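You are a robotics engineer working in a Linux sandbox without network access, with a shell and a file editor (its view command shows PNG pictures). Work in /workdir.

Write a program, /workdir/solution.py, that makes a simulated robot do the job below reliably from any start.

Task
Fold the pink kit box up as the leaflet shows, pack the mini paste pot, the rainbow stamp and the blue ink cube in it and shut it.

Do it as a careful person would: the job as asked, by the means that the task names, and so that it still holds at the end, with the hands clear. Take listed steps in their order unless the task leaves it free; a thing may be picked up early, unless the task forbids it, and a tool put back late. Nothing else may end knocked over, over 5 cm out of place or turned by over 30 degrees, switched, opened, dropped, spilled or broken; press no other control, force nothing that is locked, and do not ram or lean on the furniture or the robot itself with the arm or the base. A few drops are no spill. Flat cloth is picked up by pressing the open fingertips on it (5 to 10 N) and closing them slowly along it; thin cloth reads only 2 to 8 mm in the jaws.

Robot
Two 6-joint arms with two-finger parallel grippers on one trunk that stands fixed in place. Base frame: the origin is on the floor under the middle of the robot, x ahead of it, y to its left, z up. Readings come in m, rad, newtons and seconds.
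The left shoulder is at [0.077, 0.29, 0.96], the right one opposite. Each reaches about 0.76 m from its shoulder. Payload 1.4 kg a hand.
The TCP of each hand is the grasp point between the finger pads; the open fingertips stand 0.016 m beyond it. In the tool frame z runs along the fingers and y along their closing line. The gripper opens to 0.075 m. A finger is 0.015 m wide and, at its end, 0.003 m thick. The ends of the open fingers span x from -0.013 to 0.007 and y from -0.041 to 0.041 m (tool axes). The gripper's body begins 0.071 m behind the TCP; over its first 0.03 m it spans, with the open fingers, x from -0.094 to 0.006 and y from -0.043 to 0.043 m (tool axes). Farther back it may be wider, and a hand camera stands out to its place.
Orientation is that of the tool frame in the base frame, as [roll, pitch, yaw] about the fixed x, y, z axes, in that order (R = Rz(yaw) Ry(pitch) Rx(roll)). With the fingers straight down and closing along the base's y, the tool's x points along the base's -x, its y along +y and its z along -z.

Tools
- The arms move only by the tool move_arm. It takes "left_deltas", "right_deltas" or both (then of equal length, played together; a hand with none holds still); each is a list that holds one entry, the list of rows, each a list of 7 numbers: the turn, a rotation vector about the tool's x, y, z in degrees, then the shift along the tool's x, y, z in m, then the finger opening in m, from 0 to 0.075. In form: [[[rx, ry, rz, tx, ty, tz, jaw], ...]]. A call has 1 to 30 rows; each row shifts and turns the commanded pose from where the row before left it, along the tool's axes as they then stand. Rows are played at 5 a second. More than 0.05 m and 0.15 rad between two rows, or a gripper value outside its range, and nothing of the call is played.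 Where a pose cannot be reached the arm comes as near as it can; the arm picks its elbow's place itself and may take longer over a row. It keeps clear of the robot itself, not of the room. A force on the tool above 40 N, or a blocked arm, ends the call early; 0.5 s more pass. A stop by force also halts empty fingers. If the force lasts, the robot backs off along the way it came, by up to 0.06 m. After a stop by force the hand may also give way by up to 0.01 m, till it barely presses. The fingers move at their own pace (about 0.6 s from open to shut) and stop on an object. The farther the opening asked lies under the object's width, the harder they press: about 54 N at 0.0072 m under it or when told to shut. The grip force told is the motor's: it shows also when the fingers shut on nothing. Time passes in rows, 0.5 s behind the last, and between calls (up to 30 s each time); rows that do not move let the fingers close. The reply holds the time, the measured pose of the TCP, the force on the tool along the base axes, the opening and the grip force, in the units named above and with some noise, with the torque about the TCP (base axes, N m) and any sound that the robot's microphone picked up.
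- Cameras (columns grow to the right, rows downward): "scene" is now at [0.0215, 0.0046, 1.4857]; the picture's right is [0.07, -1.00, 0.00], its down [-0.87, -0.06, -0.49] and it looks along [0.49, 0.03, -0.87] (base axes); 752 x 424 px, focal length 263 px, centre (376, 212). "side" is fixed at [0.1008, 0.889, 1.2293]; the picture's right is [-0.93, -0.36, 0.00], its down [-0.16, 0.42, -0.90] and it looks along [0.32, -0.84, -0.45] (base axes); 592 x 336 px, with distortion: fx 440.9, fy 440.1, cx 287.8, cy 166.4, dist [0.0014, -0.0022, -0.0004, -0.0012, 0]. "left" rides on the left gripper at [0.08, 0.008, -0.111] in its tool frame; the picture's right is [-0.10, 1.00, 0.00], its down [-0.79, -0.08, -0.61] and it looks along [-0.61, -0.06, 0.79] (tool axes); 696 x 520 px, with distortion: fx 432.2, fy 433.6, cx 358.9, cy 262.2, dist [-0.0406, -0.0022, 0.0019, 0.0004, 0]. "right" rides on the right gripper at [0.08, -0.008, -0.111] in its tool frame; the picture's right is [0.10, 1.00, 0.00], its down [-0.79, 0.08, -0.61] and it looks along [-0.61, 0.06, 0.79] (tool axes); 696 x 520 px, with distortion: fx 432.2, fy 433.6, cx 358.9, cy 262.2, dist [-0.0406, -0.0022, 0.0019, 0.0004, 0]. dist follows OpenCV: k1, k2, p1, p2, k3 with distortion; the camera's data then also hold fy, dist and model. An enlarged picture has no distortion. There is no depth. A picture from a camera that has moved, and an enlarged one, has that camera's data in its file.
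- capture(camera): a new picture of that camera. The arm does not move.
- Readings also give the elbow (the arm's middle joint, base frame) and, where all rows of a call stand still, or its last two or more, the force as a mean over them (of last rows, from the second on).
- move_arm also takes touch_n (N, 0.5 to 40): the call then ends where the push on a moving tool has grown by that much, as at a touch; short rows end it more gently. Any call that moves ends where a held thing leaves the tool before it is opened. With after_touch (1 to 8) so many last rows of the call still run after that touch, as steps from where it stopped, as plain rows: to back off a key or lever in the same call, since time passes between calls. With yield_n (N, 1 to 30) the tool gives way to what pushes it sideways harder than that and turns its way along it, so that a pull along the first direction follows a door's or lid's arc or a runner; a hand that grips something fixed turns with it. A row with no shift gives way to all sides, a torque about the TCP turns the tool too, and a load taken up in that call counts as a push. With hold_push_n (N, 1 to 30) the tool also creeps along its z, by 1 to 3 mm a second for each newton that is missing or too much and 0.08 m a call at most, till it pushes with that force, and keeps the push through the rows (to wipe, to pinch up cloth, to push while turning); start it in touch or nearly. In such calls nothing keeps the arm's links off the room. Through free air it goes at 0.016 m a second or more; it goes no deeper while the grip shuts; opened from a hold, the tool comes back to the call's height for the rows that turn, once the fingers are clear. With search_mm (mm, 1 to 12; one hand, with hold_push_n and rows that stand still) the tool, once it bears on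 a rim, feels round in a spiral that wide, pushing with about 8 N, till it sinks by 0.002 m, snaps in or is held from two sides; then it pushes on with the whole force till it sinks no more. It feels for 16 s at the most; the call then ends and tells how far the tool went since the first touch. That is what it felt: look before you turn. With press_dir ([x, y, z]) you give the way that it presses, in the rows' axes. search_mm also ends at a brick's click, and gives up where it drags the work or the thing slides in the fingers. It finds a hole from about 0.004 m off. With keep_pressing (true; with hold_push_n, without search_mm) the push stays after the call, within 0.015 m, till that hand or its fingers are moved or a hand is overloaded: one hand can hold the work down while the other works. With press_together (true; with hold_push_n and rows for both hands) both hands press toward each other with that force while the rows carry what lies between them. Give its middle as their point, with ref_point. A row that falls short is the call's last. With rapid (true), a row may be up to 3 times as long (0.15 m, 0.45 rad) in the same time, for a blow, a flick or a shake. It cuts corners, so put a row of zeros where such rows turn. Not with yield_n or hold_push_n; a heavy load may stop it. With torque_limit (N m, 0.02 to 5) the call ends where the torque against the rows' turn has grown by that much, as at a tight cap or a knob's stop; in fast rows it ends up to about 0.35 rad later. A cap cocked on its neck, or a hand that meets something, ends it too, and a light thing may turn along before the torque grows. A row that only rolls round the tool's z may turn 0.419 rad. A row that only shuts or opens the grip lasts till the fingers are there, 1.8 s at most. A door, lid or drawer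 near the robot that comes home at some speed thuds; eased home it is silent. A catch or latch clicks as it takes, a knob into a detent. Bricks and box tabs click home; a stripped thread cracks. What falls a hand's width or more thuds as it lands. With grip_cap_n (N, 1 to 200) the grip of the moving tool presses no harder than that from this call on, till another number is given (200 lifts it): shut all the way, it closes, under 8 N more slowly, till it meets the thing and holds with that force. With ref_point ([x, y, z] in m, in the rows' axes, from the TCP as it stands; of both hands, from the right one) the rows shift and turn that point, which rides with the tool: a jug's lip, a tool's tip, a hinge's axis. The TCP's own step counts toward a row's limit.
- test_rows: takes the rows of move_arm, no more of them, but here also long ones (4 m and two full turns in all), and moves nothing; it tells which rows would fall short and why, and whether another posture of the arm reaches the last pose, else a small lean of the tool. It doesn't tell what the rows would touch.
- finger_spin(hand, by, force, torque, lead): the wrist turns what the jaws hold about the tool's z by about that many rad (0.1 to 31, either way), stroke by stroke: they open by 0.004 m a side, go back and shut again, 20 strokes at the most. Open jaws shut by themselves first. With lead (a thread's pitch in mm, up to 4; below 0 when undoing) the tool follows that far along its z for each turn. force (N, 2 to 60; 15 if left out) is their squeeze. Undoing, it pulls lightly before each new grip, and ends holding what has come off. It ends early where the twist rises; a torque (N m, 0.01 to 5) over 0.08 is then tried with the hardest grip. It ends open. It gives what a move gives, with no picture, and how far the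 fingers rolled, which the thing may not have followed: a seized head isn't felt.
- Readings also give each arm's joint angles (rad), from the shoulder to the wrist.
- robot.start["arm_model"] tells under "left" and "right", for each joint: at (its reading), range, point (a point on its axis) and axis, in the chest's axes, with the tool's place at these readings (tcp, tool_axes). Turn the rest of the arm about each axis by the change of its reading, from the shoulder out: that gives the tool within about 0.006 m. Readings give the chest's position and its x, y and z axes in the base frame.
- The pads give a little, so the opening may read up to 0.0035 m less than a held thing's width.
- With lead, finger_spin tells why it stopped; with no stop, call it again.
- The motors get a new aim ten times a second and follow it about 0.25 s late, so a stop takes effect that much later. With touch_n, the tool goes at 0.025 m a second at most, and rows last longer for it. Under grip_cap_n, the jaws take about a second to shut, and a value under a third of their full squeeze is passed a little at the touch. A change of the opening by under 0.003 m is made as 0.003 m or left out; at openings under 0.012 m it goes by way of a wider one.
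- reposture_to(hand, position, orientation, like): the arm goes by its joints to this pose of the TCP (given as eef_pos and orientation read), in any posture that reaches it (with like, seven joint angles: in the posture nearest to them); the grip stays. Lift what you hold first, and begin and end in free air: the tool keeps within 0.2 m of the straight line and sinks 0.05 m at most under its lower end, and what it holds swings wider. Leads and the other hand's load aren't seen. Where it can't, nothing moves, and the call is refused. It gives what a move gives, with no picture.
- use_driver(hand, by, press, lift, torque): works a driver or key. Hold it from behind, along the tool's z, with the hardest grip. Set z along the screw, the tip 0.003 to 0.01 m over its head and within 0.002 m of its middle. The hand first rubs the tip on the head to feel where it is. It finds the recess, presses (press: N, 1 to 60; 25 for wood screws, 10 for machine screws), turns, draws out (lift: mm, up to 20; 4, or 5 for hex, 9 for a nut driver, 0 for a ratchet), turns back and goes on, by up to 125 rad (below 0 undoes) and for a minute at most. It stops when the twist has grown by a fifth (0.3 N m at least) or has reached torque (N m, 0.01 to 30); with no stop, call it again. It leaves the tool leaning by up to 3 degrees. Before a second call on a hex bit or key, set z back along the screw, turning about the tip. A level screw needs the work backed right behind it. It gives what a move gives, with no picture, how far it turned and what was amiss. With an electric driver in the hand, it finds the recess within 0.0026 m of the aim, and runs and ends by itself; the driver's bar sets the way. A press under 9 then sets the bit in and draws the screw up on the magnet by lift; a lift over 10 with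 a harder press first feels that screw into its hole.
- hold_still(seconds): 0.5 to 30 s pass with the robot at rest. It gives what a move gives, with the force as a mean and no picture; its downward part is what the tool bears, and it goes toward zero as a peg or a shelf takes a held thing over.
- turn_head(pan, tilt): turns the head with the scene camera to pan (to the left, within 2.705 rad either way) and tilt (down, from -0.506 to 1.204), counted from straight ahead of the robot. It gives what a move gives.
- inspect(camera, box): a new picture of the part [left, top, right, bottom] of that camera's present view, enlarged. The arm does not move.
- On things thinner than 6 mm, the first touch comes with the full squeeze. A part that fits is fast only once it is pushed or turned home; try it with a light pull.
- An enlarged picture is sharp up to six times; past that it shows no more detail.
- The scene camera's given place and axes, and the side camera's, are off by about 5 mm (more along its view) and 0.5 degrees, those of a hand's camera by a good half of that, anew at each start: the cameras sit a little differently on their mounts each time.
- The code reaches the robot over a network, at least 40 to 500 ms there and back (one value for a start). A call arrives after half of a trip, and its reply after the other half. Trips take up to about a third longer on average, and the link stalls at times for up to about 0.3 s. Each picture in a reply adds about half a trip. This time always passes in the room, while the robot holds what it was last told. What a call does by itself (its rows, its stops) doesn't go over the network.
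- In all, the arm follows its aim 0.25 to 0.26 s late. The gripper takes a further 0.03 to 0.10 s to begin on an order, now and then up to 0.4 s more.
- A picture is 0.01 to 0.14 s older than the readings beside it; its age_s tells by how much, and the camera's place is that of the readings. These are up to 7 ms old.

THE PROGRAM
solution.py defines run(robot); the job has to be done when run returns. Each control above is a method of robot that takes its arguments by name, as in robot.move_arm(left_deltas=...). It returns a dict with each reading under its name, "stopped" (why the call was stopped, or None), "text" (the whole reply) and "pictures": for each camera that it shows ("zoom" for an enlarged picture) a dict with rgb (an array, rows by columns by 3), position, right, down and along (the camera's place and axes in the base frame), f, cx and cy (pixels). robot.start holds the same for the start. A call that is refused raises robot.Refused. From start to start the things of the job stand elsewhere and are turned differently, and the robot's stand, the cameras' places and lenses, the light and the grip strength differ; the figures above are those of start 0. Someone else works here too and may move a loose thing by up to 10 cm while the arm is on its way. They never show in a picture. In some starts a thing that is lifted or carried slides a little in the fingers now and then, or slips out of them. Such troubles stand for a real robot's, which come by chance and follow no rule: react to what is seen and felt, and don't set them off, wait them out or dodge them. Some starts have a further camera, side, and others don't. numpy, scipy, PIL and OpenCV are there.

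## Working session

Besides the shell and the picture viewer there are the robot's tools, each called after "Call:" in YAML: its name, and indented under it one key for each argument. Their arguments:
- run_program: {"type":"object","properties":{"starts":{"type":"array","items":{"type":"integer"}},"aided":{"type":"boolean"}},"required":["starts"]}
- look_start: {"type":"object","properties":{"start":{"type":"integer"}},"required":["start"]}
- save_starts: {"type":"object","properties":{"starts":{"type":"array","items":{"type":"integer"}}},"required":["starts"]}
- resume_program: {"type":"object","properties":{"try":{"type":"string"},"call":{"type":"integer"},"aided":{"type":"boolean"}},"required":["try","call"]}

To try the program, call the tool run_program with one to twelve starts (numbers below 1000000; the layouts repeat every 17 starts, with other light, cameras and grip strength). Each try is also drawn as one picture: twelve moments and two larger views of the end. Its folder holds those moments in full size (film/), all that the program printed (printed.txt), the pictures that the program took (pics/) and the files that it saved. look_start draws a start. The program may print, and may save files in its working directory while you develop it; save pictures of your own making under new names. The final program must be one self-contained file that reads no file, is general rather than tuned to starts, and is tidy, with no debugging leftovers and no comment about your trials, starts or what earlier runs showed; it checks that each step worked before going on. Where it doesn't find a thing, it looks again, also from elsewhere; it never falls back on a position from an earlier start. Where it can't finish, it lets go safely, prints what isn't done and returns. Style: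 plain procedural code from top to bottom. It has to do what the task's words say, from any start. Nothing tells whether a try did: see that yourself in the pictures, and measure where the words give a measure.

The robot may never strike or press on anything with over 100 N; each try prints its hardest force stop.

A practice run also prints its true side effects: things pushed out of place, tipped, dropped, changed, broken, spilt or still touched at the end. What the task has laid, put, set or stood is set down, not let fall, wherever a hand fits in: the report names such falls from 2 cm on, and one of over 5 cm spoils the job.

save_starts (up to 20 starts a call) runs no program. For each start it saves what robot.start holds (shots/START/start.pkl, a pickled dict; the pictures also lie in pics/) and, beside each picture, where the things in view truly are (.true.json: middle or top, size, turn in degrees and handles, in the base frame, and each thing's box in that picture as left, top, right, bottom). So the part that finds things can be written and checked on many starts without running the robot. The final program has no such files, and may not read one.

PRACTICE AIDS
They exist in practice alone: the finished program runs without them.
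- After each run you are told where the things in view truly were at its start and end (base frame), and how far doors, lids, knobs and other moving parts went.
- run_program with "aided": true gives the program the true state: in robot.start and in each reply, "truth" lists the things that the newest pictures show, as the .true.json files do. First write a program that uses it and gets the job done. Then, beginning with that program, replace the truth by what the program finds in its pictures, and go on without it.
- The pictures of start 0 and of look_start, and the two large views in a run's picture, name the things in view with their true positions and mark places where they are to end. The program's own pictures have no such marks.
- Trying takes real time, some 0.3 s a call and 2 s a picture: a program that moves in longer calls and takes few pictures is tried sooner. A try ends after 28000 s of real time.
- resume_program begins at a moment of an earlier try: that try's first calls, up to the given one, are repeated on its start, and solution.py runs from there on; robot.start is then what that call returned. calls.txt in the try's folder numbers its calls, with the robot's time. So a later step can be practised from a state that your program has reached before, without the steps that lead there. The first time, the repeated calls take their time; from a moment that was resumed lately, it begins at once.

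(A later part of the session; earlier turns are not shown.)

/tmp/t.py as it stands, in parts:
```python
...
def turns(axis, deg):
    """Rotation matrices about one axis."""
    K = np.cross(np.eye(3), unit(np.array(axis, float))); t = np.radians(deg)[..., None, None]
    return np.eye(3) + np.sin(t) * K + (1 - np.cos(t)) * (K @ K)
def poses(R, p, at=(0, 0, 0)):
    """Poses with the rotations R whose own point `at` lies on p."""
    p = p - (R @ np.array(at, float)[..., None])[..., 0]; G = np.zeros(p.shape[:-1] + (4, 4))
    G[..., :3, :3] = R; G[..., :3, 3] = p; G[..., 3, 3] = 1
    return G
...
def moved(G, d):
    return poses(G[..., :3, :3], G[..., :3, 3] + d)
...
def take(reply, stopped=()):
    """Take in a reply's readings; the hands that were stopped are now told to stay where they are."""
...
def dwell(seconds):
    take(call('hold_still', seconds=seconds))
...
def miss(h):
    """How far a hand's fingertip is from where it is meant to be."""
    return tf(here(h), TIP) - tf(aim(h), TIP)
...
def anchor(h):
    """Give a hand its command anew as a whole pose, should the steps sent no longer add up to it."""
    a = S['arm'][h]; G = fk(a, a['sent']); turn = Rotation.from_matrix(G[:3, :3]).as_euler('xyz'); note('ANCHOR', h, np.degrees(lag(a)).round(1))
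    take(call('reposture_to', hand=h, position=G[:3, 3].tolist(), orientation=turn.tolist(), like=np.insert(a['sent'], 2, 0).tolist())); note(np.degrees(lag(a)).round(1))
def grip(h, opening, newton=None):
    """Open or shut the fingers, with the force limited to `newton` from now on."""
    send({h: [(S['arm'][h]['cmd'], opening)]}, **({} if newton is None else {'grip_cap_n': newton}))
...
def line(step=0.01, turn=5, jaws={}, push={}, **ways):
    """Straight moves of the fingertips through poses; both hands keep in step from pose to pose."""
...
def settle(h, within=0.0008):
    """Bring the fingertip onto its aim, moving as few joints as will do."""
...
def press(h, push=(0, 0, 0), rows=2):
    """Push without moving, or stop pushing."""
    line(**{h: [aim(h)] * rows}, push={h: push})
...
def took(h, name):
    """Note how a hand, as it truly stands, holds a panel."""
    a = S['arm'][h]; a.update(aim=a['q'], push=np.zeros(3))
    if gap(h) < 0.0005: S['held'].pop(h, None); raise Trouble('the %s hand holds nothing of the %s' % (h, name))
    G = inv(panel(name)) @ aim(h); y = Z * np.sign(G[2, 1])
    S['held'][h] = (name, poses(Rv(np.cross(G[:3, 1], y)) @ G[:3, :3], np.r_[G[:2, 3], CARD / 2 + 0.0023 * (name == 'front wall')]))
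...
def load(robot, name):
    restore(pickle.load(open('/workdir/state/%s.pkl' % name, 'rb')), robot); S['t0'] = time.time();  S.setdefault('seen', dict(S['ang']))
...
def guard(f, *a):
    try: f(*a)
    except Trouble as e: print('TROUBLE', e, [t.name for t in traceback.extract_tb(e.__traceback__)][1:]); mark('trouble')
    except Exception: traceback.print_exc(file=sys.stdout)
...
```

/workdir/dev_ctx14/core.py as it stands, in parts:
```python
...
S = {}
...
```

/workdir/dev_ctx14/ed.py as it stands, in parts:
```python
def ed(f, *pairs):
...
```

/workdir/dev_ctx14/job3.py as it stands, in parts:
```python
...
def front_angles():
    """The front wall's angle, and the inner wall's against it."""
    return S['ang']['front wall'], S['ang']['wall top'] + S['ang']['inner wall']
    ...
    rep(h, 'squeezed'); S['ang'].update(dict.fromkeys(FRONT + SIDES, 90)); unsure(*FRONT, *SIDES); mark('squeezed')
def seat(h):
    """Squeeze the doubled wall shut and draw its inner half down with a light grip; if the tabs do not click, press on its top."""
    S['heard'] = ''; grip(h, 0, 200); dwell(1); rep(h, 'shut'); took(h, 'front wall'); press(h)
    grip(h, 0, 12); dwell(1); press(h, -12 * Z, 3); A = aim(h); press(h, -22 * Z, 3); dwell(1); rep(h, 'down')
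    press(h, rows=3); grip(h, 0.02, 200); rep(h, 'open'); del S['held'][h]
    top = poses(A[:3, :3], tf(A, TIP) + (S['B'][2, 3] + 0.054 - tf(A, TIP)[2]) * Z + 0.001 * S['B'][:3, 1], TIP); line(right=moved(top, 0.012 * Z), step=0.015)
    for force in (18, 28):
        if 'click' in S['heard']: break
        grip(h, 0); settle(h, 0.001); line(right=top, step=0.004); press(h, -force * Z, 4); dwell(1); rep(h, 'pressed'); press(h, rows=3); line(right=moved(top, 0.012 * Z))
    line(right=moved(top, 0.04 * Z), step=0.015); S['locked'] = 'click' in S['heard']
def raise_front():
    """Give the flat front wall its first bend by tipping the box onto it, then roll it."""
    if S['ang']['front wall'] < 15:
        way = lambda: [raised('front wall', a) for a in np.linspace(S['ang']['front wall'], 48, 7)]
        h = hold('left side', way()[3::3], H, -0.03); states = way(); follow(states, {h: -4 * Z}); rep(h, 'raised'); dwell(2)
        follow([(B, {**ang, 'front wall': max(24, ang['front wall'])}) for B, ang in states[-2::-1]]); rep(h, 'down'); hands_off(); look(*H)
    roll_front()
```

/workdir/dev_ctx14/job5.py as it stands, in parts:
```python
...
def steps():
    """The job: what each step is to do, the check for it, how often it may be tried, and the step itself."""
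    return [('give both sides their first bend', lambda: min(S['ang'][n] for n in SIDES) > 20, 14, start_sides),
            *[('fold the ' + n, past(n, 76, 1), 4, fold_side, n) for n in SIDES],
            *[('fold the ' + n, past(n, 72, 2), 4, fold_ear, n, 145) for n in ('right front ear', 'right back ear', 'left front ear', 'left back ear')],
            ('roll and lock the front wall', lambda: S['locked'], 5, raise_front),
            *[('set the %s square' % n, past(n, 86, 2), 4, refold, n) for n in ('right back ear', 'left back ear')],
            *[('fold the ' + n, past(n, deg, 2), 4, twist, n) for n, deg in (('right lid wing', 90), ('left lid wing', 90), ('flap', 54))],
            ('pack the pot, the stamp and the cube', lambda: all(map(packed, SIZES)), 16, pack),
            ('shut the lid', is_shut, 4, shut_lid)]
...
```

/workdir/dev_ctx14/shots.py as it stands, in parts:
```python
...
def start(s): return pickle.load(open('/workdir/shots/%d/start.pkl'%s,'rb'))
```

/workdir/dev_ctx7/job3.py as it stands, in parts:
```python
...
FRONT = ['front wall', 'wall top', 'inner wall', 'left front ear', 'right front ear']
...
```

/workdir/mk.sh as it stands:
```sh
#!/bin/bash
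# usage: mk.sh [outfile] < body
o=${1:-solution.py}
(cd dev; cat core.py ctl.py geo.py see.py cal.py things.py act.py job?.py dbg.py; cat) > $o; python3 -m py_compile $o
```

Call:
resume_program:
  try: "073_start3067"
  call: 374

```text
start 3067: the program ran to its end; ended at 802 s after 3 calls; force stops 0; side effects: kit box roll is still touched; kit box left side is still touched; picture: runs/076_start3067/film.png
truly, at the start (base frame, m): pink kit box middle [0.363, 0.152, 0.739], turned -4.0 degrees; mini paste pot middle [0.282, -0.278, 0.752], turned -75.0 degrees; pink kit box inside top [0.363, 0.153, 0.74], turned -4.0 degrees; rainbow stamp middle [0.345, -0.205, 0.749], turned 107.0 degrees; blue ink cube middle [0.22, -0.165, 0.745], turned -40.0 degrees; pink kit box left front ear middle [0.249, 0.048, 0.739], turned to -0.0 degrees (shut 90.0, open 0.0); pink kit box inner wall middle [0.352, -0.015, 0.739], turned to 0.0 degrees (shut 90.0, open 0.0); pink kit box front wall middle [0.356, 0.042, 0.739], turned to -0.0 degrees (shut 90.0, open 0.0); pink kit box left side middle [0.257, 0.16, 0.739], turned to -0.0 degrees (shut 90.0, open 0.0); pink kit box wall top middle [0.354, 0.013, 0.739], turned to 0.0 degrees (shut 90.0, open 0.0); black project board middle [0.385, 0.106, 0.734], turned -89.0 degrees; red ribbon reel middle [0.5, -0.37, 0.739], turned -90.0 degrees; pink kit box right front ear middle [0.462, 0.033, 0.739], turned to -0.0 degrees (shut 90.0, open 0.0); pink kit box left back ear middle [0.265, 0.269, 0.739], turned to 0.0 degrees (shut 90.0, open 0.0); pink kit box right side middle [0.47, 0.145, 0.739], turned to -0.0 degrees (shut 90.0, open 0.0); pink kit box back wall middle [0.371, 0.263,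 0.739], turned to -0.0 degrees (shut 90.0, open 0.0)
truly, at the end (base frame, m): pink kit box middle [0.378, 0.058, 0.739], turned 26.0 degrees; mini paste pot middle [0.282, -0.278, 0.752], turned -75.0 degrees; pink kit box inside top [0.378, 0.059, 0.74], turned 26.0 degrees; rainbow stamp middle [0.345, -0.205, 0.749], turned 107.0 degrees; blue ink cube middle [0.22, -0.165, 0.745], turned -40.0 degrees; pink kit box wall top middle [0.415, -0.016, 0.791], turned to 82.1 degrees (shut 90.0, open 0.0); pink kit box left back ear middle [0.293, 0.108, 0.765], turned to 87.4 degrees (shut 90.0, open 0.0); pink kit box inner wall middle [0.414, -0.014, 0.766], turned to 97.0 degrees (shut 90.0, open 0.0); pink kit box front wall middle [0.416, -0.018, 0.765], turned to 89.5 degrees (shut 90.0, open 0.0); pink kit box left side middle [0.306, 0.021, 0.765], turned to 89.5 degrees (shut 90.0, open 0.0); pink kit box left front ear middle [0.369, -0.039, 0.765], turned to 89.6 degrees (shut 90.0, open 0.0); pink kit box right front ear middle [0.462, 0.007, 0.765], turned to 89.6 degrees (shut 90.0, open 0.0); pink kit box back wall middle [0.329, 0.157, 0.739], turned to 0.1 degrees (shut 90.0, open 0.0); black project board middle [0.385, 0.106, 0.734], turned -89.0 degrees; pink kit box right side middle [0.451, 0.094, 0.765], turned to 88.9 degrees (shut 90.0, open 0.0); pink kit box right back ear middle [0.389, 0.157, 0.765], turned to 85.1 degrees (shut 90.0, open 0.0)
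truly, parts that move: pink kit box left front ear turns from 90 (shut) to 0 (open) degrees: -0 at the start, -6.5 to 160.1 on the way, 89.6 at the end; pink kit box inner wall turns from 90 (shut) to 0 (open) degrees: 0 at the start, 0 to 105.8 on the way, 97 at the end; pink kit box front wall turns from 90 (shut) to 0 (open) degrees: -0 at the start, -0.1 to 90.8 on the way, 89.5 at the end; pink kit box left side turns from 90 (shut) to 0 (open) degrees: -0 at the start, -4.7 to 143.7 on the way, 89.5 at the end; pink kit box wall top turns from 90 (shut) to 0 (open) degrees: 0 at the start, 0 to 82.6 on the way, 82.1 at the end; pink kit box right front ear turns from 90 (shut) to 0 (open) degrees: -0 at the start, -6.5 to 148.6 on the way, 89.6 at the end; pink kit box left back ear turns from 90 (shut) to 0 (open) degrees: 0 at the start, -6.8 to 150.5 on the way, 87.4 at the end; pink kit box right side turns from 90 (shut) to 0 (open) degrees: -0 at the start, -0 to 143.7 on the way, 88.9 at the end
time_s: 800.4
left_eef_pos: [0.2788, 0.0778, 0.7691]
left_orientation: [3.141, 0.319, 2.023]
left_force: [0.1, -0.5, 9.7]
left_moment: [-0.13, -0.1, 0.1]
left_finger_gap: 0.0011
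left_finger_force: 51.1
left_joint angles: [0.782, 0.38, 0.0, 2.306, 0.15, 1.468, -0.321]
left_elbow: [0.1442, 0.217, 1.2049]
right_eef_pos: [0.4107, -0.0181, 0.8097]
right_orientation: [-3.072, 0.139, -2.667]
right_force: [0.0, 0.3, 1.9]
right_moment: [-0.03, 0.06, 0.0]
right_finger_gap: 0.0
right_finger_force: 37.9
right_joint angles: [0.693, 0.876, 0.0, 1.239, 0.906, 1.67, 0.218]
right_elbow: [0.2309, -0.1579, 1.129]
right joints allow a turn about the tool's z of: [0.698, -1.571]
chest position: [-0.0002, -0.0002, 0.96]
chest axes: [[1.0, 0.0, 0.0001], [0.0, 1.0, 0.0], [-0.0001, 0.0, 1.0]]
```

Call:
resume_program:
  try: "073_start3067"
  call: 365

```text
start 3067: the program ran to its end; ended at 792 s after 3 calls; force stops 0; side effects: kit box left side is still touched; kit box inner is still touched; picture: runs/077_start3067/film.png
truly, at the start (base frame, m): pink kit box middle [0.363, 0.152, 0.739], turned -4.0 degrees; mini paste pot middle [0.282, -0.278, 0.752], turned -75.0 degrees; pink kit box inside top [0.363, 0.153, 0.74], turned -4.0 degrees; rainbow stamp middle [0.345, -0.205, 0.749], turned 107.0 degrees; blue ink cube middle [0.22, -0.165, 0.745], turned -40.0 degrees; pink kit box left front ear middle [0.249, 0.048, 0.739], turned to -0.0 degrees (shut 90.0, open 0.0); pink kit box inner wall middle [0.352, -0.015, 0.739], turned to 0.0 degrees (shut 90.0, open 0.0); pink kit box front wall middle [0.356, 0.042, 0.739], turned to -0.0 degrees (shut 90.0, open 0.0); pink kit box left side middle [0.257, 0.16, 0.739], turned to -0.0 degrees (shut 90.0, open 0.0); pink kit box wall top middle [0.354, 0.013, 0.739], turned to 0.0 degrees (shut 90.0, open 0.0); black project board middle [0.385, 0.106, 0.734], turned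 -89.0 degrees; red ribbon reel middle [0.5, -0.37, 0.739], turned -90.0 degrees; pink kit box right front ear middle [0.462, 0.033, 0.739], turned to -0.0 degrees (shut 90.0, open 0.0); pink kit box left back ear middle [0.265, 0.269, 0.739], turned to 0.0 degrees (shut 90.0, open 0.0); pink kit box right side middle [0.47, 0.145, 0.739], turned to -0.0 degrees (shut 90.0, open 0.0); pink kit box back wall middle [0.371, 0.263, 0.739], turned to -0.0 degrees (shut 90.0, open 0.0)
truly, at the end (base frame, m): pink kit box middle [0.378, 0.058, 0.739], turned 27.0 degrees; mini paste pot middle [0.282, -0.278, 0.752], turned -75.0 degrees; pink kit box inside top [0.378, 0.059, 0.74], turned 27.0 degrees; rainbow stamp middle [0.345, -0.205, 0.749], turned 107.0 degrees; blue ink cube middle [0.22, -0.165, 0.745], turned -40.0 degrees; pink kit box inner wall middle [0.414, -0.014, 0.766], turned to 96.6 degrees (shut 90.0, open 0.0); pink kit box front wall middle [0.416, -0.018, 0.765], turned to 89.5 degrees (shut 90.0, open 0.0); pink kit box wall top middle [0.415, -0.016, 0.791], turned to 82.6 degrees (shut 90.0, open 0.0); pink kit box left back ear middle [0.293, 0.108, 0.765], turned to 87.4 degrees (shut 90.0, open 0.0); pink kit box left front ear middle [0.369, -0.039, 0.765], turned to 89.6 degrees (shut 90.0, open 0.0); pink kit box left side middle [0.306, 0.021, 0.765], turned to 89.4 degrees (shut 90.0, open 0.0); pink kit box right front ear middle [0.462, 0.007, 0.765], turned to 89.6 degrees (shut 90.0, open 0.0); pink kit box back wall middle [0.329, 0.157, 0.739], turned to 0.0 degrees (shut 90.0, open 0.0); black project board middle [0.385, 0.106, 0.734], turned -89.0 degrees; pink kit box right side middle [0.451, 0.094, 0.765], turned to 88.9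 degrees (shut 90.0, open 0.0); pink kit box right back ear middle [0.389, 0.157, 0.765], turned to 85.1 degrees (shut 90.0, open 0.0)
truly, parts that move: pink kit box left front ear turns from 90 (shut) to 0 (open) degrees: -0 at the start, -6.5 to 160.1 on the way, 89.6 at the end; pink kit box inner wall turns from 90 (shut) to 0 (open) degrees: 0 at the start, 0 to 105.8 on the way, 96.6 at the end; pink kit box front wall turns from 90 (shut) to 0 (open) degrees: -0 at the start, -0.1 to 90.8 on the way, 89.5 at the end; pink kit box left side turns from 90 (shut) to 0 (open) degrees: -0 at the start, -4.7 to 143.7 on the way, 89.4 at the end; pink kit box wall top turns from 90 (shut) to 0 (open) degrees: 0 at the start, 0 to 82.6 on the way, 82.6 at the end; pink kit box right front ear turns from 90 (shut) to 0 (open) degrees: -0 at the start, -6.5 to 148.6 on the way, 89.6 at the end; pink kit box left back ear turns from 90 (shut) to 0 (open) degrees: 0 at the start, -6.8 to 150.5 on the way, 87.4 at the end; pink kit box right side turns from 90 (shut) to 0 (open) degrees: -0 at the start, -0 to 143.7 on the way, 88.9 at the end
time_s: 790.6
left_eef_pos: [0.2788, 0.0778, 0.7691]
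left_orientation: [3.14, 0.319, 2.023]
left_force: [0.4, -1.2, 8.8]
left_mean force: [0.09, -0.4, 9.1]
left_moment: [0.0, -0.03, 0.09]
left_finger_gap: 0.0011
left_finger_force: 50.8
left_joint angles: [0.782, 0.38, 0.0, 2.307, 0.15, 1.468, -0.319]
left_elbow: [0.1441, 0.2171, 1.2048]
right_eef_pos: [0.3957, -0.0191, 0.7731]
right_orientation: [-3.101, 0.075, -2.686]
right_force: [-1.5, 3.1, 5.0]
right_mean force: [-0.74, 3.01, 5.48]
right_moment: [-0.11, 0.0, -0.02]
right_finger_gap: 0.0
right_finger_force: 37.6
right_joint angles: [0.695, 0.941, 0.0, 1.276, 0.862, 1.627, 0.239]
right_elbow: [0.239, -0.1508, 1.116]
chest position: [-0.0002, -0.0002, 0.96]
chest axes: [[1.0, 0.0, 0.0001], [0.0, 1.0, 0.0], [-0.0001, 0.0, 1.0]]
```

```bash
cd /workdir; for f in data/log_*.txt; do python3 - $f <<'E'
import sys,re
L=open(sys.argv[1]).read().split('\n')
for i,l in enumerate(L):
    if l.startswith('  squeezed'):
        seg=[]
        for x in L[i+1:i+14]:
            if x.startswith('LOOK'): break
            if x.startswith('HEARD'): seg.append('CLICK')
            elif x.startswith('  '): w=x.split(); seg.append('%s z%s %s %s'%(w[0],w[4],w[5],' '.join(t for t in w if t[:3] in('wt=','iw='))))
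        print(sys.argv[1][9:-4], '; '.join(seg))
E
done | cut -c1-170; ls state | grep -E "^(l12|j16|m7|l15|j9)_3[0-9][0-9]" | tr '\n' ' '; grep -h "OK squeezed" data/log_{l12,j16,m7}.txt | cut -c1-40
```

```text
f5 shut z2 g6.4 wt=74 iw=106; CLICK; down z-17 g6.4 wt=87 iw=93; open z-11 g20.3 wt=86 iw=93
g0 shut z2 g6.0 wt=77 iw=103; CLICK; down z-7 g6.4 ; open z-3 g20.4 wt=88 iw=92
g10 shut z5 g12.6 wt=87 iw=79; CLICK; down z-16 g6.4 ; open z-16 g20.2 wt=88 iw=92
g12 shut z0 g6.0 wt=72 iw=108; down z-4 g6.0 ; open z0 g20.1 wt=71 iw=97; pressed z-5 g0.0 wt=49 iw=69; pressed z-11 g0.0 wt=47 iw=71
g12 shut z-4 g6.2 wt=77 iw=104; down z-4 g6.1 ; open z0 g20.1 wt=77 iw=102; CLICK; pressed z-5 g0.0 wt=89 iw=91
g15 shut z2 g5.9 wt=75 iw=105; down z-3 g5.9 ; CLICK; open z-2 g20.0 wt=87 iw=93
g2 shut z1 g5.8 wt=72 iw=108; CLICK; down z-5 g6.5 ; open z-4 g20.4 wt=86 iw=93
g8 shut z3 g5.6 wt=73 iw=107; CLICK; down z-5 g6.4 ; open z-1 g20.4 wt=86 iw=93
h0 shut z0 g5.7 wt=72 iw=108; CLICK; down z-18 g6.5 ; open z-14 g20.3 wt=87 iw=92
h10 shut z-1 g6.2 wt=75 iw=105; CLICK; down z-16 g6.2 ; open z-14 g20.2 wt=86 iw=93
h12 shut z2 g6.1 wt=74 iw=106; CLICK; down z-5 g6.1 ; open z-1 g20.1 wt=87 iw=93
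h14 shut z1 g5.8 wt=73 iw=107; CLICK; down z-19 g6.3 ; open z-17 g20.2 wt=86 iw=93
h15 shut z-1 g5.9 wt=78 iw=102; CLICK; down z-13 g6.2 ; open z-10 g20.2 wt=87 iw=92
h5 shut z0 g13.9 wt=86 iw=81; CLICK; down z-5 g6.2 ; open z-2 g20.2 wt=87 iw=92
h7 shut z2 g5.9 wt=76 iw=104; CLICK; down z-7 g6.4 ; open z-5 g20.2 wt=86 iw=93
h8 shut z2 g6.0 wt=72 iw=108; CLICK; down z-6 g6.5 ; open z-3 g20.4 wt=86 iw=93
j1 shut z4 g12.2 wt=81 iw=88; CLICK; down z-3 g6.1 ; open z-1 g20.2 wt=87 iw=92
j11 shut z1 g5.6 wt=76 iw=104; CLICK; down z-19 g6.3 ; open z-13 g20.3 wt=87 iw=92
j16 shut z3 g6.1 wt=73 iw=107; down z-1 g6.1 ; open z-1 g20.1 wt=78 iw=101; CLICK; pressed z-42 g0.0 wt=90 iw=90
j9 shut z3 g5.6 wt=74 iw=106; CLICK; down z-5 g6.3 ; open z-1 g20.1 wt=87 iw=92
l0 shut z1 g5.8 wt=75 iw=105; CLICK; down z-7 g6.5 ; open z-5 g20.2 wt=87 iw=92
l12 shut z-1 g6.1 wt=78 iw=103; down z-4 g6.1 ; open z-1 g20.1 wt=86 iw=93; CLICK; pressed z-5 g0.0 wt=90 iw=89
l14 shut z2 g5.8 wt=73 iw=107; CLICK; down z-5 g6.3 ; open z-1 g20.3 wt=87 iw=93
l15 shut z1 g6.0 wt=74 iw=106; CLICK; down z-9 g6.3 ; open z-8 g20.4 wt=86 iw=93
m0 shut z3 g6.0 ; CLICK; down z-14 g6.2 ; open z-11 g20.2 
m2 shut z2 g6.4 ; CLICK; down z-4 g6.4 ; open z-2 g20.4 
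m7 shut z0 g5.9 ; CLICK; down z-16 g6.5 ; open z-15 g20.3 
j16_326.pkl j16_389.pkl j9_349.pkl j9_372.pkl l12_331.pkl l12_366.pkl l15_347.pkl l15_370.pkl m7_316.pkl m7_377.pkl m7_397.pkl OK squeezed 331 fw=90 wt=90 iw=90 ls=90 
OK squeezed 389 fw=90 wt=90 iw=90 ls=90 
OK squeezed 377 fw=90 wt=90 iw=90 ls=90 
```

```bash
cd /workdir; cp -r dev dev_ctx15; cd dev; cat ed.py; python3 - <<'E'
from ed import ed
s = open('job3.py').read(); a = s.index('def seat(h):'); b = s.index('def raise_front')
s = s[:a] + '''def is_locked():
    """Whether the doubled wall's tabs have been heard to click home; from then on the tray's walls stand square."""
    if 'click' in S['heard'] and front_angles()[1] > 120: S['locked'] = True; S['ang'].update(dict.fromkeys(FRONT + SIDES, 90))
    return S['locked']
def seat(h):
    """Squeeze the doubled wall shut and push the fingers down it in a light grip, which draws its inner half down until the tabs click.
    The grip is eased if the fingers stick, and made firmer if they slide in vain."""
    newton = 12
    for _ in range(4):
        grip(h, 0, 200); dwell(1); rep(h, 'shut'); took(h, 'front wall'); press(h); A = aim(h); grip(h, 0, newton); dwell(1)
        for force in (12, 22, 27, 32):
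            press(h, -force * Z, 3); dwell(1); slid = miss(h)[2] < -0.01; rep(h, 'down')
            if slid or is_locked(): break
        press(h, rows=4); grip(h, 0.02, 200); rep(h, 'open'); del S['held'][h]; line(right=moved(A, 0.012 * Z))
        if is_locked(): break
        line(right=A); settle(h, 0.002); newton += 4 if slid else -3
    line(right=moved(A, 0.07 * Z), step=0.015)
''' + s[b:]
open('job3.py', 'w').write(s)
ed('job5', "lambda: S['locked'], 5", "is_locked, 5")
E
cd ..; ls -d runs/0[67]*start{50,33,16,1036,1032,1019} 2>/dev/null; ls -la --time-style=full-iso data/log_j16.txt data/log_l12.txt data/log_g12.txt; ls -ld --time-style=full-iso runs/06[4-9]* runs/07[0-2]* | cut -c25-
```

```text
def ed(f, *pairs):
    p='/workdir/dev/'+f+'.py'; s=open(p).read()
    for a,b in zip(pairs[::2],pairs[1::2]):
        if isinstance(a,tuple):
            i=s.index(a[0]); j=s.index(a[1],i+1) if a[1] else len(s); s=s[:i]+b+s[j:]
        else:
            assert s.count(a)==1,(f,a,s.count(a)); s=s.replace(a,b)
    open(p,'w').write(s)
runs/062_start50
runs/066_start1036
runs/068_start1036
runs/070_start1036
runs/072_start1032
-rw-r--r-- 1 agent agent 8089 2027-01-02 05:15:43.779653932 +0000 data/log_g12.txt
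-rw-r--r-- 1 agent agent 7437 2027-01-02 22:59:41.548475000 +0000 data/log_j16.txt
-rw-r--r-- 1 agent agent 8454 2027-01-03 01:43:31.213008389 +0000 data/log_l12.txt
 4096 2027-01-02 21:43:15.920197883 +0000 runs/064_start49
 4096 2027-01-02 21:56:18.572230894 +0000 runs/065_start0
 4096 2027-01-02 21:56:18.552230893 +0000 runs/065_start11
 4096 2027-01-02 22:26:40.012307719 +0000 runs/066_start1021
 4096 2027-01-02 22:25:37.756305093 +0000 runs/066_start1022
 4096 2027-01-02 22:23:54.384300733 +0000 runs/066_start1023
 4096 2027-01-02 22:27:00.244308572 +0000 runs/066_start1024
 4096 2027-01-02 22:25:47.104305488 +0000 runs/066_start1026
 4096 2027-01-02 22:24:56.788303365 +0000 runs/066_start1029
 4096 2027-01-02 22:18:03.876285949 +0000 runs/066_start1031
 4096 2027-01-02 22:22:14.532296522 +0000 runs/066_start1033
 4096 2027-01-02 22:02:54.496247593 +0000 runs/066_start1035
 4096 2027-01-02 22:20:31.708292185 +0000 runs/066_start1036
 4096 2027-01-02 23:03:57.648402099 +0000 runs/068_start1021
 4096 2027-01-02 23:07:28.276410983 +0000 runs/068_start1029
 4096 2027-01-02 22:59:46.032391486 +0000 runs/068_start1031
 4096 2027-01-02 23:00:03.116392207 +0000 runs/068_start1036
 4096 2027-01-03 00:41:48.204649709 +0000 runs/069_start1031
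 4096 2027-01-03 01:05:31.280709732 +0000 runs/070_start1036
 4096 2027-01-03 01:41:10.472799960 +0000 runs/072_start1020
 4096 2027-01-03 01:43:55.636806926 +0000 runs/072_start1032
 4096 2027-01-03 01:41:00.516799540 +0000 runs/072_start1034
 4096 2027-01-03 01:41:25.828800607 +0000 runs/072_start1035
```

```bash
cd /workdir; ./mk.sh <<'E'
def run(robot):
    p = robot.start['right_eef_pos']; t = robot.start['time_s']; print(t)
    name = 'm7_377' if abs(t - 770.7) < 1 else 'l12_331' if abs(pickle.load(open('/workdir/state/l12_331.pkl', 'rb'))['r']['time_s'] - t) < 1 else 'j16_389'
    load(robot, name); S.update(dump=None, reps=['open'], show='wt iw fw'); print(name)
    if name == 'm7_377':
        take(robot.start, ['right']); anchor('right'); S['B'] = moved(poses(turns(Z, 27), S['B'][:3, 3]), np.r_[0.378, 0.058, 0] - S['B'][:3, 3] * [1, 1, 0])
    guard(seat, 'right'); print(S['locked'])
E
```

```text
(no output)
```

Call:
resume_program:
  try: "072_start1032"
  call: 331
  aided: true

```text
start 1032: the program ran to its end; ended at 800 s after 16 calls; force stops 0; side effects: kit box left side is still touched; picture: runs/078_start1032/film.png
truly, at the start (base frame, m): pink kit box middle [0.413, 0.103, 0.739], turned 1.0 degrees; mini paste pot middle [0.65, -0.176, 0.748], turned -10.0 degrees; pink kit box inside top [0.413, 0.104, 0.74], turned 1.0 degrees; rainbow stamp middle [0.574, -0.135, 0.749], turned 14.0 degrees; blue ink cube middle [0.323, -0.214, 0.748], turned -120.0 degrees; pink kit box left side middle [0.306, 0.1, 0.739], turned to -0.0 degrees (shut 90.0, open 0.0); pink kit box left front ear middle [0.309, -0.011, 0.739], turned to -0.0 degrees (shut 90.0, open 0.0); pink kit box left back ear middle [0.303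, 0.21, 0.739], turned to 0.0 degrees (shut 90.0, open 0.0); pink kit box inner wall middle [0.417, -0.064, 0.739], turned to 0.0 degrees (shut 90.0, open 0.0); pink kit box front wall middle [0.415, -0.008, 0.739], turned to -0.0 degrees (shut 90.0, open 0.0); pink kit box wall top middle [0.416, -0.036, 0.739], turned to -0.0 degrees (shut 90.0, open 0.0); pink kit box back wall middle [0.41, 0.214, 0.739], turned to -0.0 degrees (shut 90.0, open 0.0); black project board middle [0.471, 0.091, 0.734], turned -89.0 degrees; pink kit box left lid wing middle [0.309, 0.322, 0.739], turned to 0.0 degrees (shut 90.0, open 0.0); pink kit box right side middle [0.52, 0.106, 0.739], turned to -0.0 degrees (shut 90.0, open 0.0); pink kit box right front ear middle [0.522, -0.006, 0.739], turned to -0.0 degrees (shut 90.0, open 0.0)
truly, at the end (base frame, m): pink kit box middle [0.418, 0.052, 0.739], turned 25.0 degrees; mini paste pot middle [0.65, -0.176, 0.748], turned -10.0 degrees; pink kit box inside top [0.417, 0.053, 0.74], turned 25.0 degrees; rainbow stamp middle [0.574, -0.135, 0.749], turned 14.0 degrees; blue ink cube middle [0.323, -0.214, 0.748], turned -120.0 degrees; pink kit box left back ear middle [0.334, 0.106, 0.765], turned to 85.9 degrees (shut 90.0, open 0.0); pink kit box wall top middle [0.453, -0.022, 0.791], turned to 87.2 degrees (shut 90.0, open 0.0); pink kit box left side middle [0.345, 0.018, 0.765], turned to 90.1 degrees (shut 90.0, open 0.0); pink kit box inner wall middle [0.452, -0.02, 0.766], turned to 92.0 degrees (shut 90.0, open 0.0); pink kit box front wall middle [0.454, -0.024, 0.765], turned to 89.5 degrees (shut 90.0, open 0.0); pink kit box left front ear middle [0.406, -0.044, 0.765], turned to 89.6 degrees (shut 90.0, open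 0.0); pink kit box right front ear middle [0.5, 0.0, 0.765], turned to 89.6 degrees (shut 90.0, open 0.0); pink kit box back wall middle [0.371, 0.153, 0.74], turned to 1.3 degrees (shut 90.0, open 0.0); pink kit box right back ear middle [0.431, 0.152, 0.765], turned to 83.5 degrees (shut 90.0, open 0.0); pink kit box right side middle [0.492, 0.087, 0.765], turned to 89.1 degrees (shut 90.0, open 0.0); black project board middle [0.471, 0.091, 0.734], turned -89.0 degrees
truly, parts that move: pink kit box left side turns from 90 (shut) to 0 (open) degrees: -0 at the start, -0 to 143.5 on the way, 90.1 at the end; pink kit box left front ear turns from 90 (shut) to 0 (open) degrees: -0 at the start, -6.4 to 157.8 on the way, 89.6 at the end; pink kit box left back ear turns from 90 (shut) to 0 (open) degrees: 0 at the start, -6.5 to 148.9 on the way, 85.9 at the end; pink kit box inner wall turns from 90 (shut) to 0 (open) degrees: 0 at the start, 0 to 103 on the way, 92 at the end; pink kit box front wall turns from 90 (shut) to 0 (open) degrees: -0 at the start, -0 to 90.7 on the way, 89.5 at the end; pink kit box wall top turns from 90 (shut) to 0 (open) degrees: -0 at the start, -0 to 102.9 on the way, 87.2 at the end; pink kit box back wall turns from 90 (shut) to 0 (open) degrees: -0 at the start, -0.3 to 16 on the way, 1.3 at the end; pink kit box left lid wing turns from 90 (shut) to 0 (open) degrees: 0 at the start, 0 to 0 on the way, -0 at the end
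775.3
l12_331
  shut 333 -3 0 -1 g6.1 
  down 338 -1 -1 -2 g6.1 
  down 340 -3 0 -4 g6.1 
HEARD 341 heard: click, click
  down 342 -4 -2 -7 g6.1 
  open 344 0 0 -1 g20.1 fw=90 wt=87 iw=92 B 3/1
True
```

Call:
resume_program:
  try: "068_start1036"
  call: 389
  aided: true

```text
start 1036: the program ran to its end; ended at 794 s after 16 calls; force stops 0; side effects: kit box left side is still touched; picture: runs/079_start1036/film.png
truly, at the start (base frame, m): pink kit box middle [0.348, 0.092, 0.739], turned 44.0 degrees; mini paste pot middle [0.38, -0.145, 0.752], turned 137.0 degrees; pink kit box inside top [0.347, 0.093, 0.74], turned 44.0 degrees; rainbow stamp middle [0.579, 0.051, 0.749], turned 80.0 degrees; blue ink cube middle [0.633, -0.044, 0.748], turned -134.0 degrees; pink kit box left front ear middle [0.348, -0.062, 0.739], turned to -0.0 degrees (shut 90.0, open 0.0); pink kit box left back ear middle [0.195, 0.098, 0.739], turned to 0.0 degrees (shut 90.0, open 0.0); pink kit box back wall middle [0.271, 0.172, 0.739], turned to -0.0 degrees (shut 90.0, open 0.0); pink kit box left side middle [0.27, 0.018, 0.739], turned to -0.0 degrees (shut 90.0, open 0.0); black project board middle [0.344, 0.104, 0.734], turned -46.0 degrees; pink kit box front wall middle [0.424, 0.012, 0.739], turned to -0.0 degrees (shut 90.0, open 0.0); pink kit box wall top middle [0.444, -0.008, 0.739], turned to -0.0 degrees (shut 90.0, open 0.0); pink kit box inner wall middle [0.463, -0.028, 0.739], turned to -0.0 degrees (shut 90.0, open 0.0); pink kit box lid middle [0.197, 0.25, 0.739], turned to 0.0 degrees (shut 90.0, open 0.0); pink kit box left lid wing middle [0.124, 0.184, 0.739], turned to 0.0 degrees (shut 90.0, open 0.0); pink kit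 box right back ear middle [0.349, 0.246, 0.739], turned to 0.0 degrees (shut 90.0, open 0.0)
truly, at the end (base frame, m): pink kit box middle [0.379, 0.04, 0.739], turned 27.0 degrees; mini paste pot middle [0.479, -0.236, 0.752], turned 77.0 degrees; pink kit box inside top [0.378, 0.041, 0.74], turned 27.0 degrees; rainbow stamp middle [0.579, 0.051, 0.749], turned 80.0 degrees; blue ink cube middle [0.633, -0.044, 0.748], turned -134.0 degrees; pink kit box left back ear middle [0.293, 0.089, 0.765], turned to 88.7 degrees (shut 90.0, open 0.0); pink kit box wall top middle [0.416, -0.034, 0.791], turned to 86.6 degrees (shut 90.0, open 0.0); pink kit box left side middle [0.306, 0.003, 0.765], turned to 89.3 degrees (shut 90.0, open 0.0); pink kit box inner wall middle [0.415, -0.031, 0.766], turned to 92.6 degrees (shut 90.0, open 0.0); pink kit box front wall middle [0.417, -0.036, 0.765], turned to 89.5 degrees (shut 90.0, open 0.0); black project board middle [0.344, 0.104, 0.734], turned -46.0 degrees; pink kit box left front ear middle [0.37, -0.057, 0.765], turned to 89.6 degrees (shut 90.0, open 0.0); pink kit box right front ear middle [0.462, -0.01, 0.765], turned to 89.6 degrees (shut 90.0, open 0.0); pink kit box back wall middle [0.328, 0.138, 0.739], turned to 0.1 degrees (shut 90.0, open 0.0); pink kit box right back ear middle [0.387, 0.141, 0.765], turned to 81.5 degrees (shut 90.0, open 0.0); pink kit box right side middle [0.451, 0.077, 0.765], turned to 89.1 degrees (shut 90.0, open 0.0)
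truly, parts that move: pink kit box left front ear turns from 90 (shut) to 0 (open) degrees: -0 at the start, -6.4 to 159.5 on the way, 89.6 at the end; pink kit box left back ear turns from 90 (shut) to 0 (open) degrees: 0 at the start, -6.4 to 156.3 on the way, 88.7 at the end; pink kit box back wall turns from 90 (shut) to 0 (open) degrees: -0 at the start, -13 to 25.4 on the way, 0.1 at the end; pink kit box left side turns from 90 (shut) to 0 (open) degrees: -0 at the start, -0 to 143.2 on the way, 89.3 at the end; pink kit box front wall turns from 90 (shut) to 0 (open) degrees: -0 at the start, -0 to 90.7 on the way, 89.5 at the end; pink kit box wall top turns from 90 (shut) to 0 (open) degrees: -0 at the start, -0 to 97.1 on the way, 86.6 at the end; pink kit box inner wall turns from 90 (shut) to 0 (open) degrees: -0 at the start, -0 to 107.2 on the way, 92.6 at the end; pink kit box lid turns from 90 (shut) to 0 (open) degrees: 0 at the start, -2.3 to 2.6 on the way, 0 at the end
773.0
j16_389
  shut 391 1 0 3 g6.1 
  down 396 0 -2 0 g6.1 
  down 398 -2 -2 -1 g6.3 
HEARD 399 heard: click, click
  down 400 -4 -4 -3 g6.3 
  open 402 1 0 -2 g20.1 fw=90 wt=87 iw=93 B 3/1
True
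```

Call:
resume_program:
  try: "073_start3067"
  call: 351
  aided: true

```text
start 3067: the program ran to its end; ended at 816 s after 33 calls; force stops 0; side effects: kit box left side is still touched; picture: runs/080_start3067/film.png
truly, at the start (base frame, m): pink kit box middle [0.363, 0.152, 0.739], turned -4.0 degrees; mini paste pot middle [0.282, -0.278, 0.752], turned -75.0 degrees; pink kit box inside top [0.363, 0.153, 0.74], turned -4.0 degrees; rainbow stamp middle [0.345, -0.205, 0.749], turned 107.0 degrees; blue ink cube middle [0.22, -0.165, 0.745], turned -40.0 degrees; pink kit box left front ear middle [0.249, 0.048, 0.739], turned to -0.0 degrees (shut 90.0, open 0.0); pink kit box inner wall middle [0.352, -0.015, 0.739], turned to 0.0 degrees (shut 90.0, open 0.0); pink kit box front wall middle [0.356, 0.042, 0.739], turned to -0.0 degrees (shut 90.0, open 0.0); pink kit box left side middle [0.257, 0.16, 0.739], turned to -0.0 degrees (shut 90.0, open 0.0); pink kit box wall top middle [0.354, 0.013, 0.739], turned to 0.0 degrees (shut 90.0, open 0.0); black project board middle [0.385, 0.106, 0.734], turned -89.0 degrees; red ribbon reel middle [0.5, -0.37, 0.739], turned -90.0 degrees; pink kit box right front ear middle [0.462, 0.033, 0.739], turned to -0.0 degrees (shut 90.0, open 0.0); pink kit box left back ear middle [0.265, 0.269, 0.739], turned to 0.0 degrees (shut 90.0, open 0.0); pink kit box right side middle [0.47, 0.145, 0.739], turned to -0.0 degrees (shut 90.0, open 0.0); pink kit box back wall middle [0.371, 0.263, 0.739], turned to -0.0 degrees (shut 90.0, open 0.0)
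truly, at the end (base frame, m): pink kit box middle [0.378, 0.058, 0.739], turned 26.0 degrees; mini paste pot middle [0.282, -0.278, 0.752], turned -75.0 degrees; pink kit box inside top [0.378, 0.059, 0.74], turned 26.0 degrees; rainbow stamp middle [0.345, -0.205, 0.749], turned 107.0 degrees; blue ink cube middle [0.22, -0.165, 0.745], turned -40.0 degrees; pink kit box left back ear middle [0.293, 0.109, 0.765], turned to 87.4 degrees (shut 90.0, open 0.0); pink kit box wall top middle [0.415, -0.016, 0.791], turned to 86.1 degrees (shut 90.0, open 0.0); pink kit box left side middle [0.305, 0.021, 0.765], turned to 89.4 degrees (shut 90.0, open 0.0); pink kit box inner wall middle [0.413, -0.014, 0.766], turned to 93.1 degrees (shut 90.0, open 0.0); pink kit box front wall middle [0.416, -0.018, 0.765], turned to 89.5 degrees (shut 90.0, open 0.0); pink kit box left front ear middle [0.368, -0.039, 0.765], turned to 89.6 degrees (shut 90.0, open 0.0); pink kit box right front ear middle [0.461, 0.007, 0.765], turned to 89.6 degrees (shut 90.0, open 0.0); pink kit box back wall middle [0.329, 0.157, 0.739], turned to 0.1 degrees (shut 90.0, open 0.0); black project board middle [0.385, 0.106, 0.734], turned -89.0 degrees; pink kit box right back ear middle [0.388, 0.157, 0.765], turned to 85.1 degrees (shut 90.0, open 0.0); pink kit box right side middle [0.451, 0.094, 0.765], turned to 89.2 degrees (shut 90.0, open 0.0)
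truly, parts that move: pink kit box left front ear turns from 90 (shut) to 0 (open) degrees: -0 at the start, -6.5 to 160.1 on the way, 89.6 at the end; pink kit box inner wall turns from 90 (shut) to 0 (open) degrees: 0 at the start, 0 to 105.8 on the way, 93.1 at the end; pink kit box front wall turns from 90 (shut) to 0 (open) degrees: -0 at the start, -0.1 to 90.8 on the way, 89.5 at the end; pink kit box left side turns from 90 (shut) to 0 (open) degrees: -0 at the start, -4.7 to 143.7 on the way, 89.4 at the end; pink kit box wall top turns from 90 (shut) to 0 (open) degrees: 0 at the start, 0 to 87.5 on the way, 86.1 at the end; pink kit box right front ear turns from 90 (shut) to 0 (open) degrees: -0 at the start, -6.5 to 148.6 on the way, 89.6 at the end; pink kit box left back ear turns from 90 (shut) to 0 (open) degrees: 0 at the start, -6.8 to 150.5 on the way, 87.4 at the end; pink kit box right side turns from 90 (shut) to 0 (open) degrees: -0 at the start, -0 to 143.7 on the way, 89.2 at the end
770.7
m7_377
ANCHOR right [0. 0. 0. 0. 0. 0.]
[ 0.2  0.1 -0.1  0.  -0.3  0.1]
  shut 380 1 -2 0 g6.3 
  down 385 0 -1 -1 g6.3 
  down 387 -1 -2 -5 g6.3 
  down 389 -3 -2 -18 g6.3 
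  open 391 -1 -2 -17 g19.9 fw=90 wt=82 iw=97 B 1/1
  shut 396 -1 0 -1 g5.9 
  down 401 -1 0 -1 g6.3 
  down 403 -2 -1 -5 g6.3 
HEARD 404 heard: click, click
  down 405 -4 -2 -19 g6.3 
  open 407 -3 -5 -16 g20.3 fw=90 wt=86 iw=93 B 1/0
True
```

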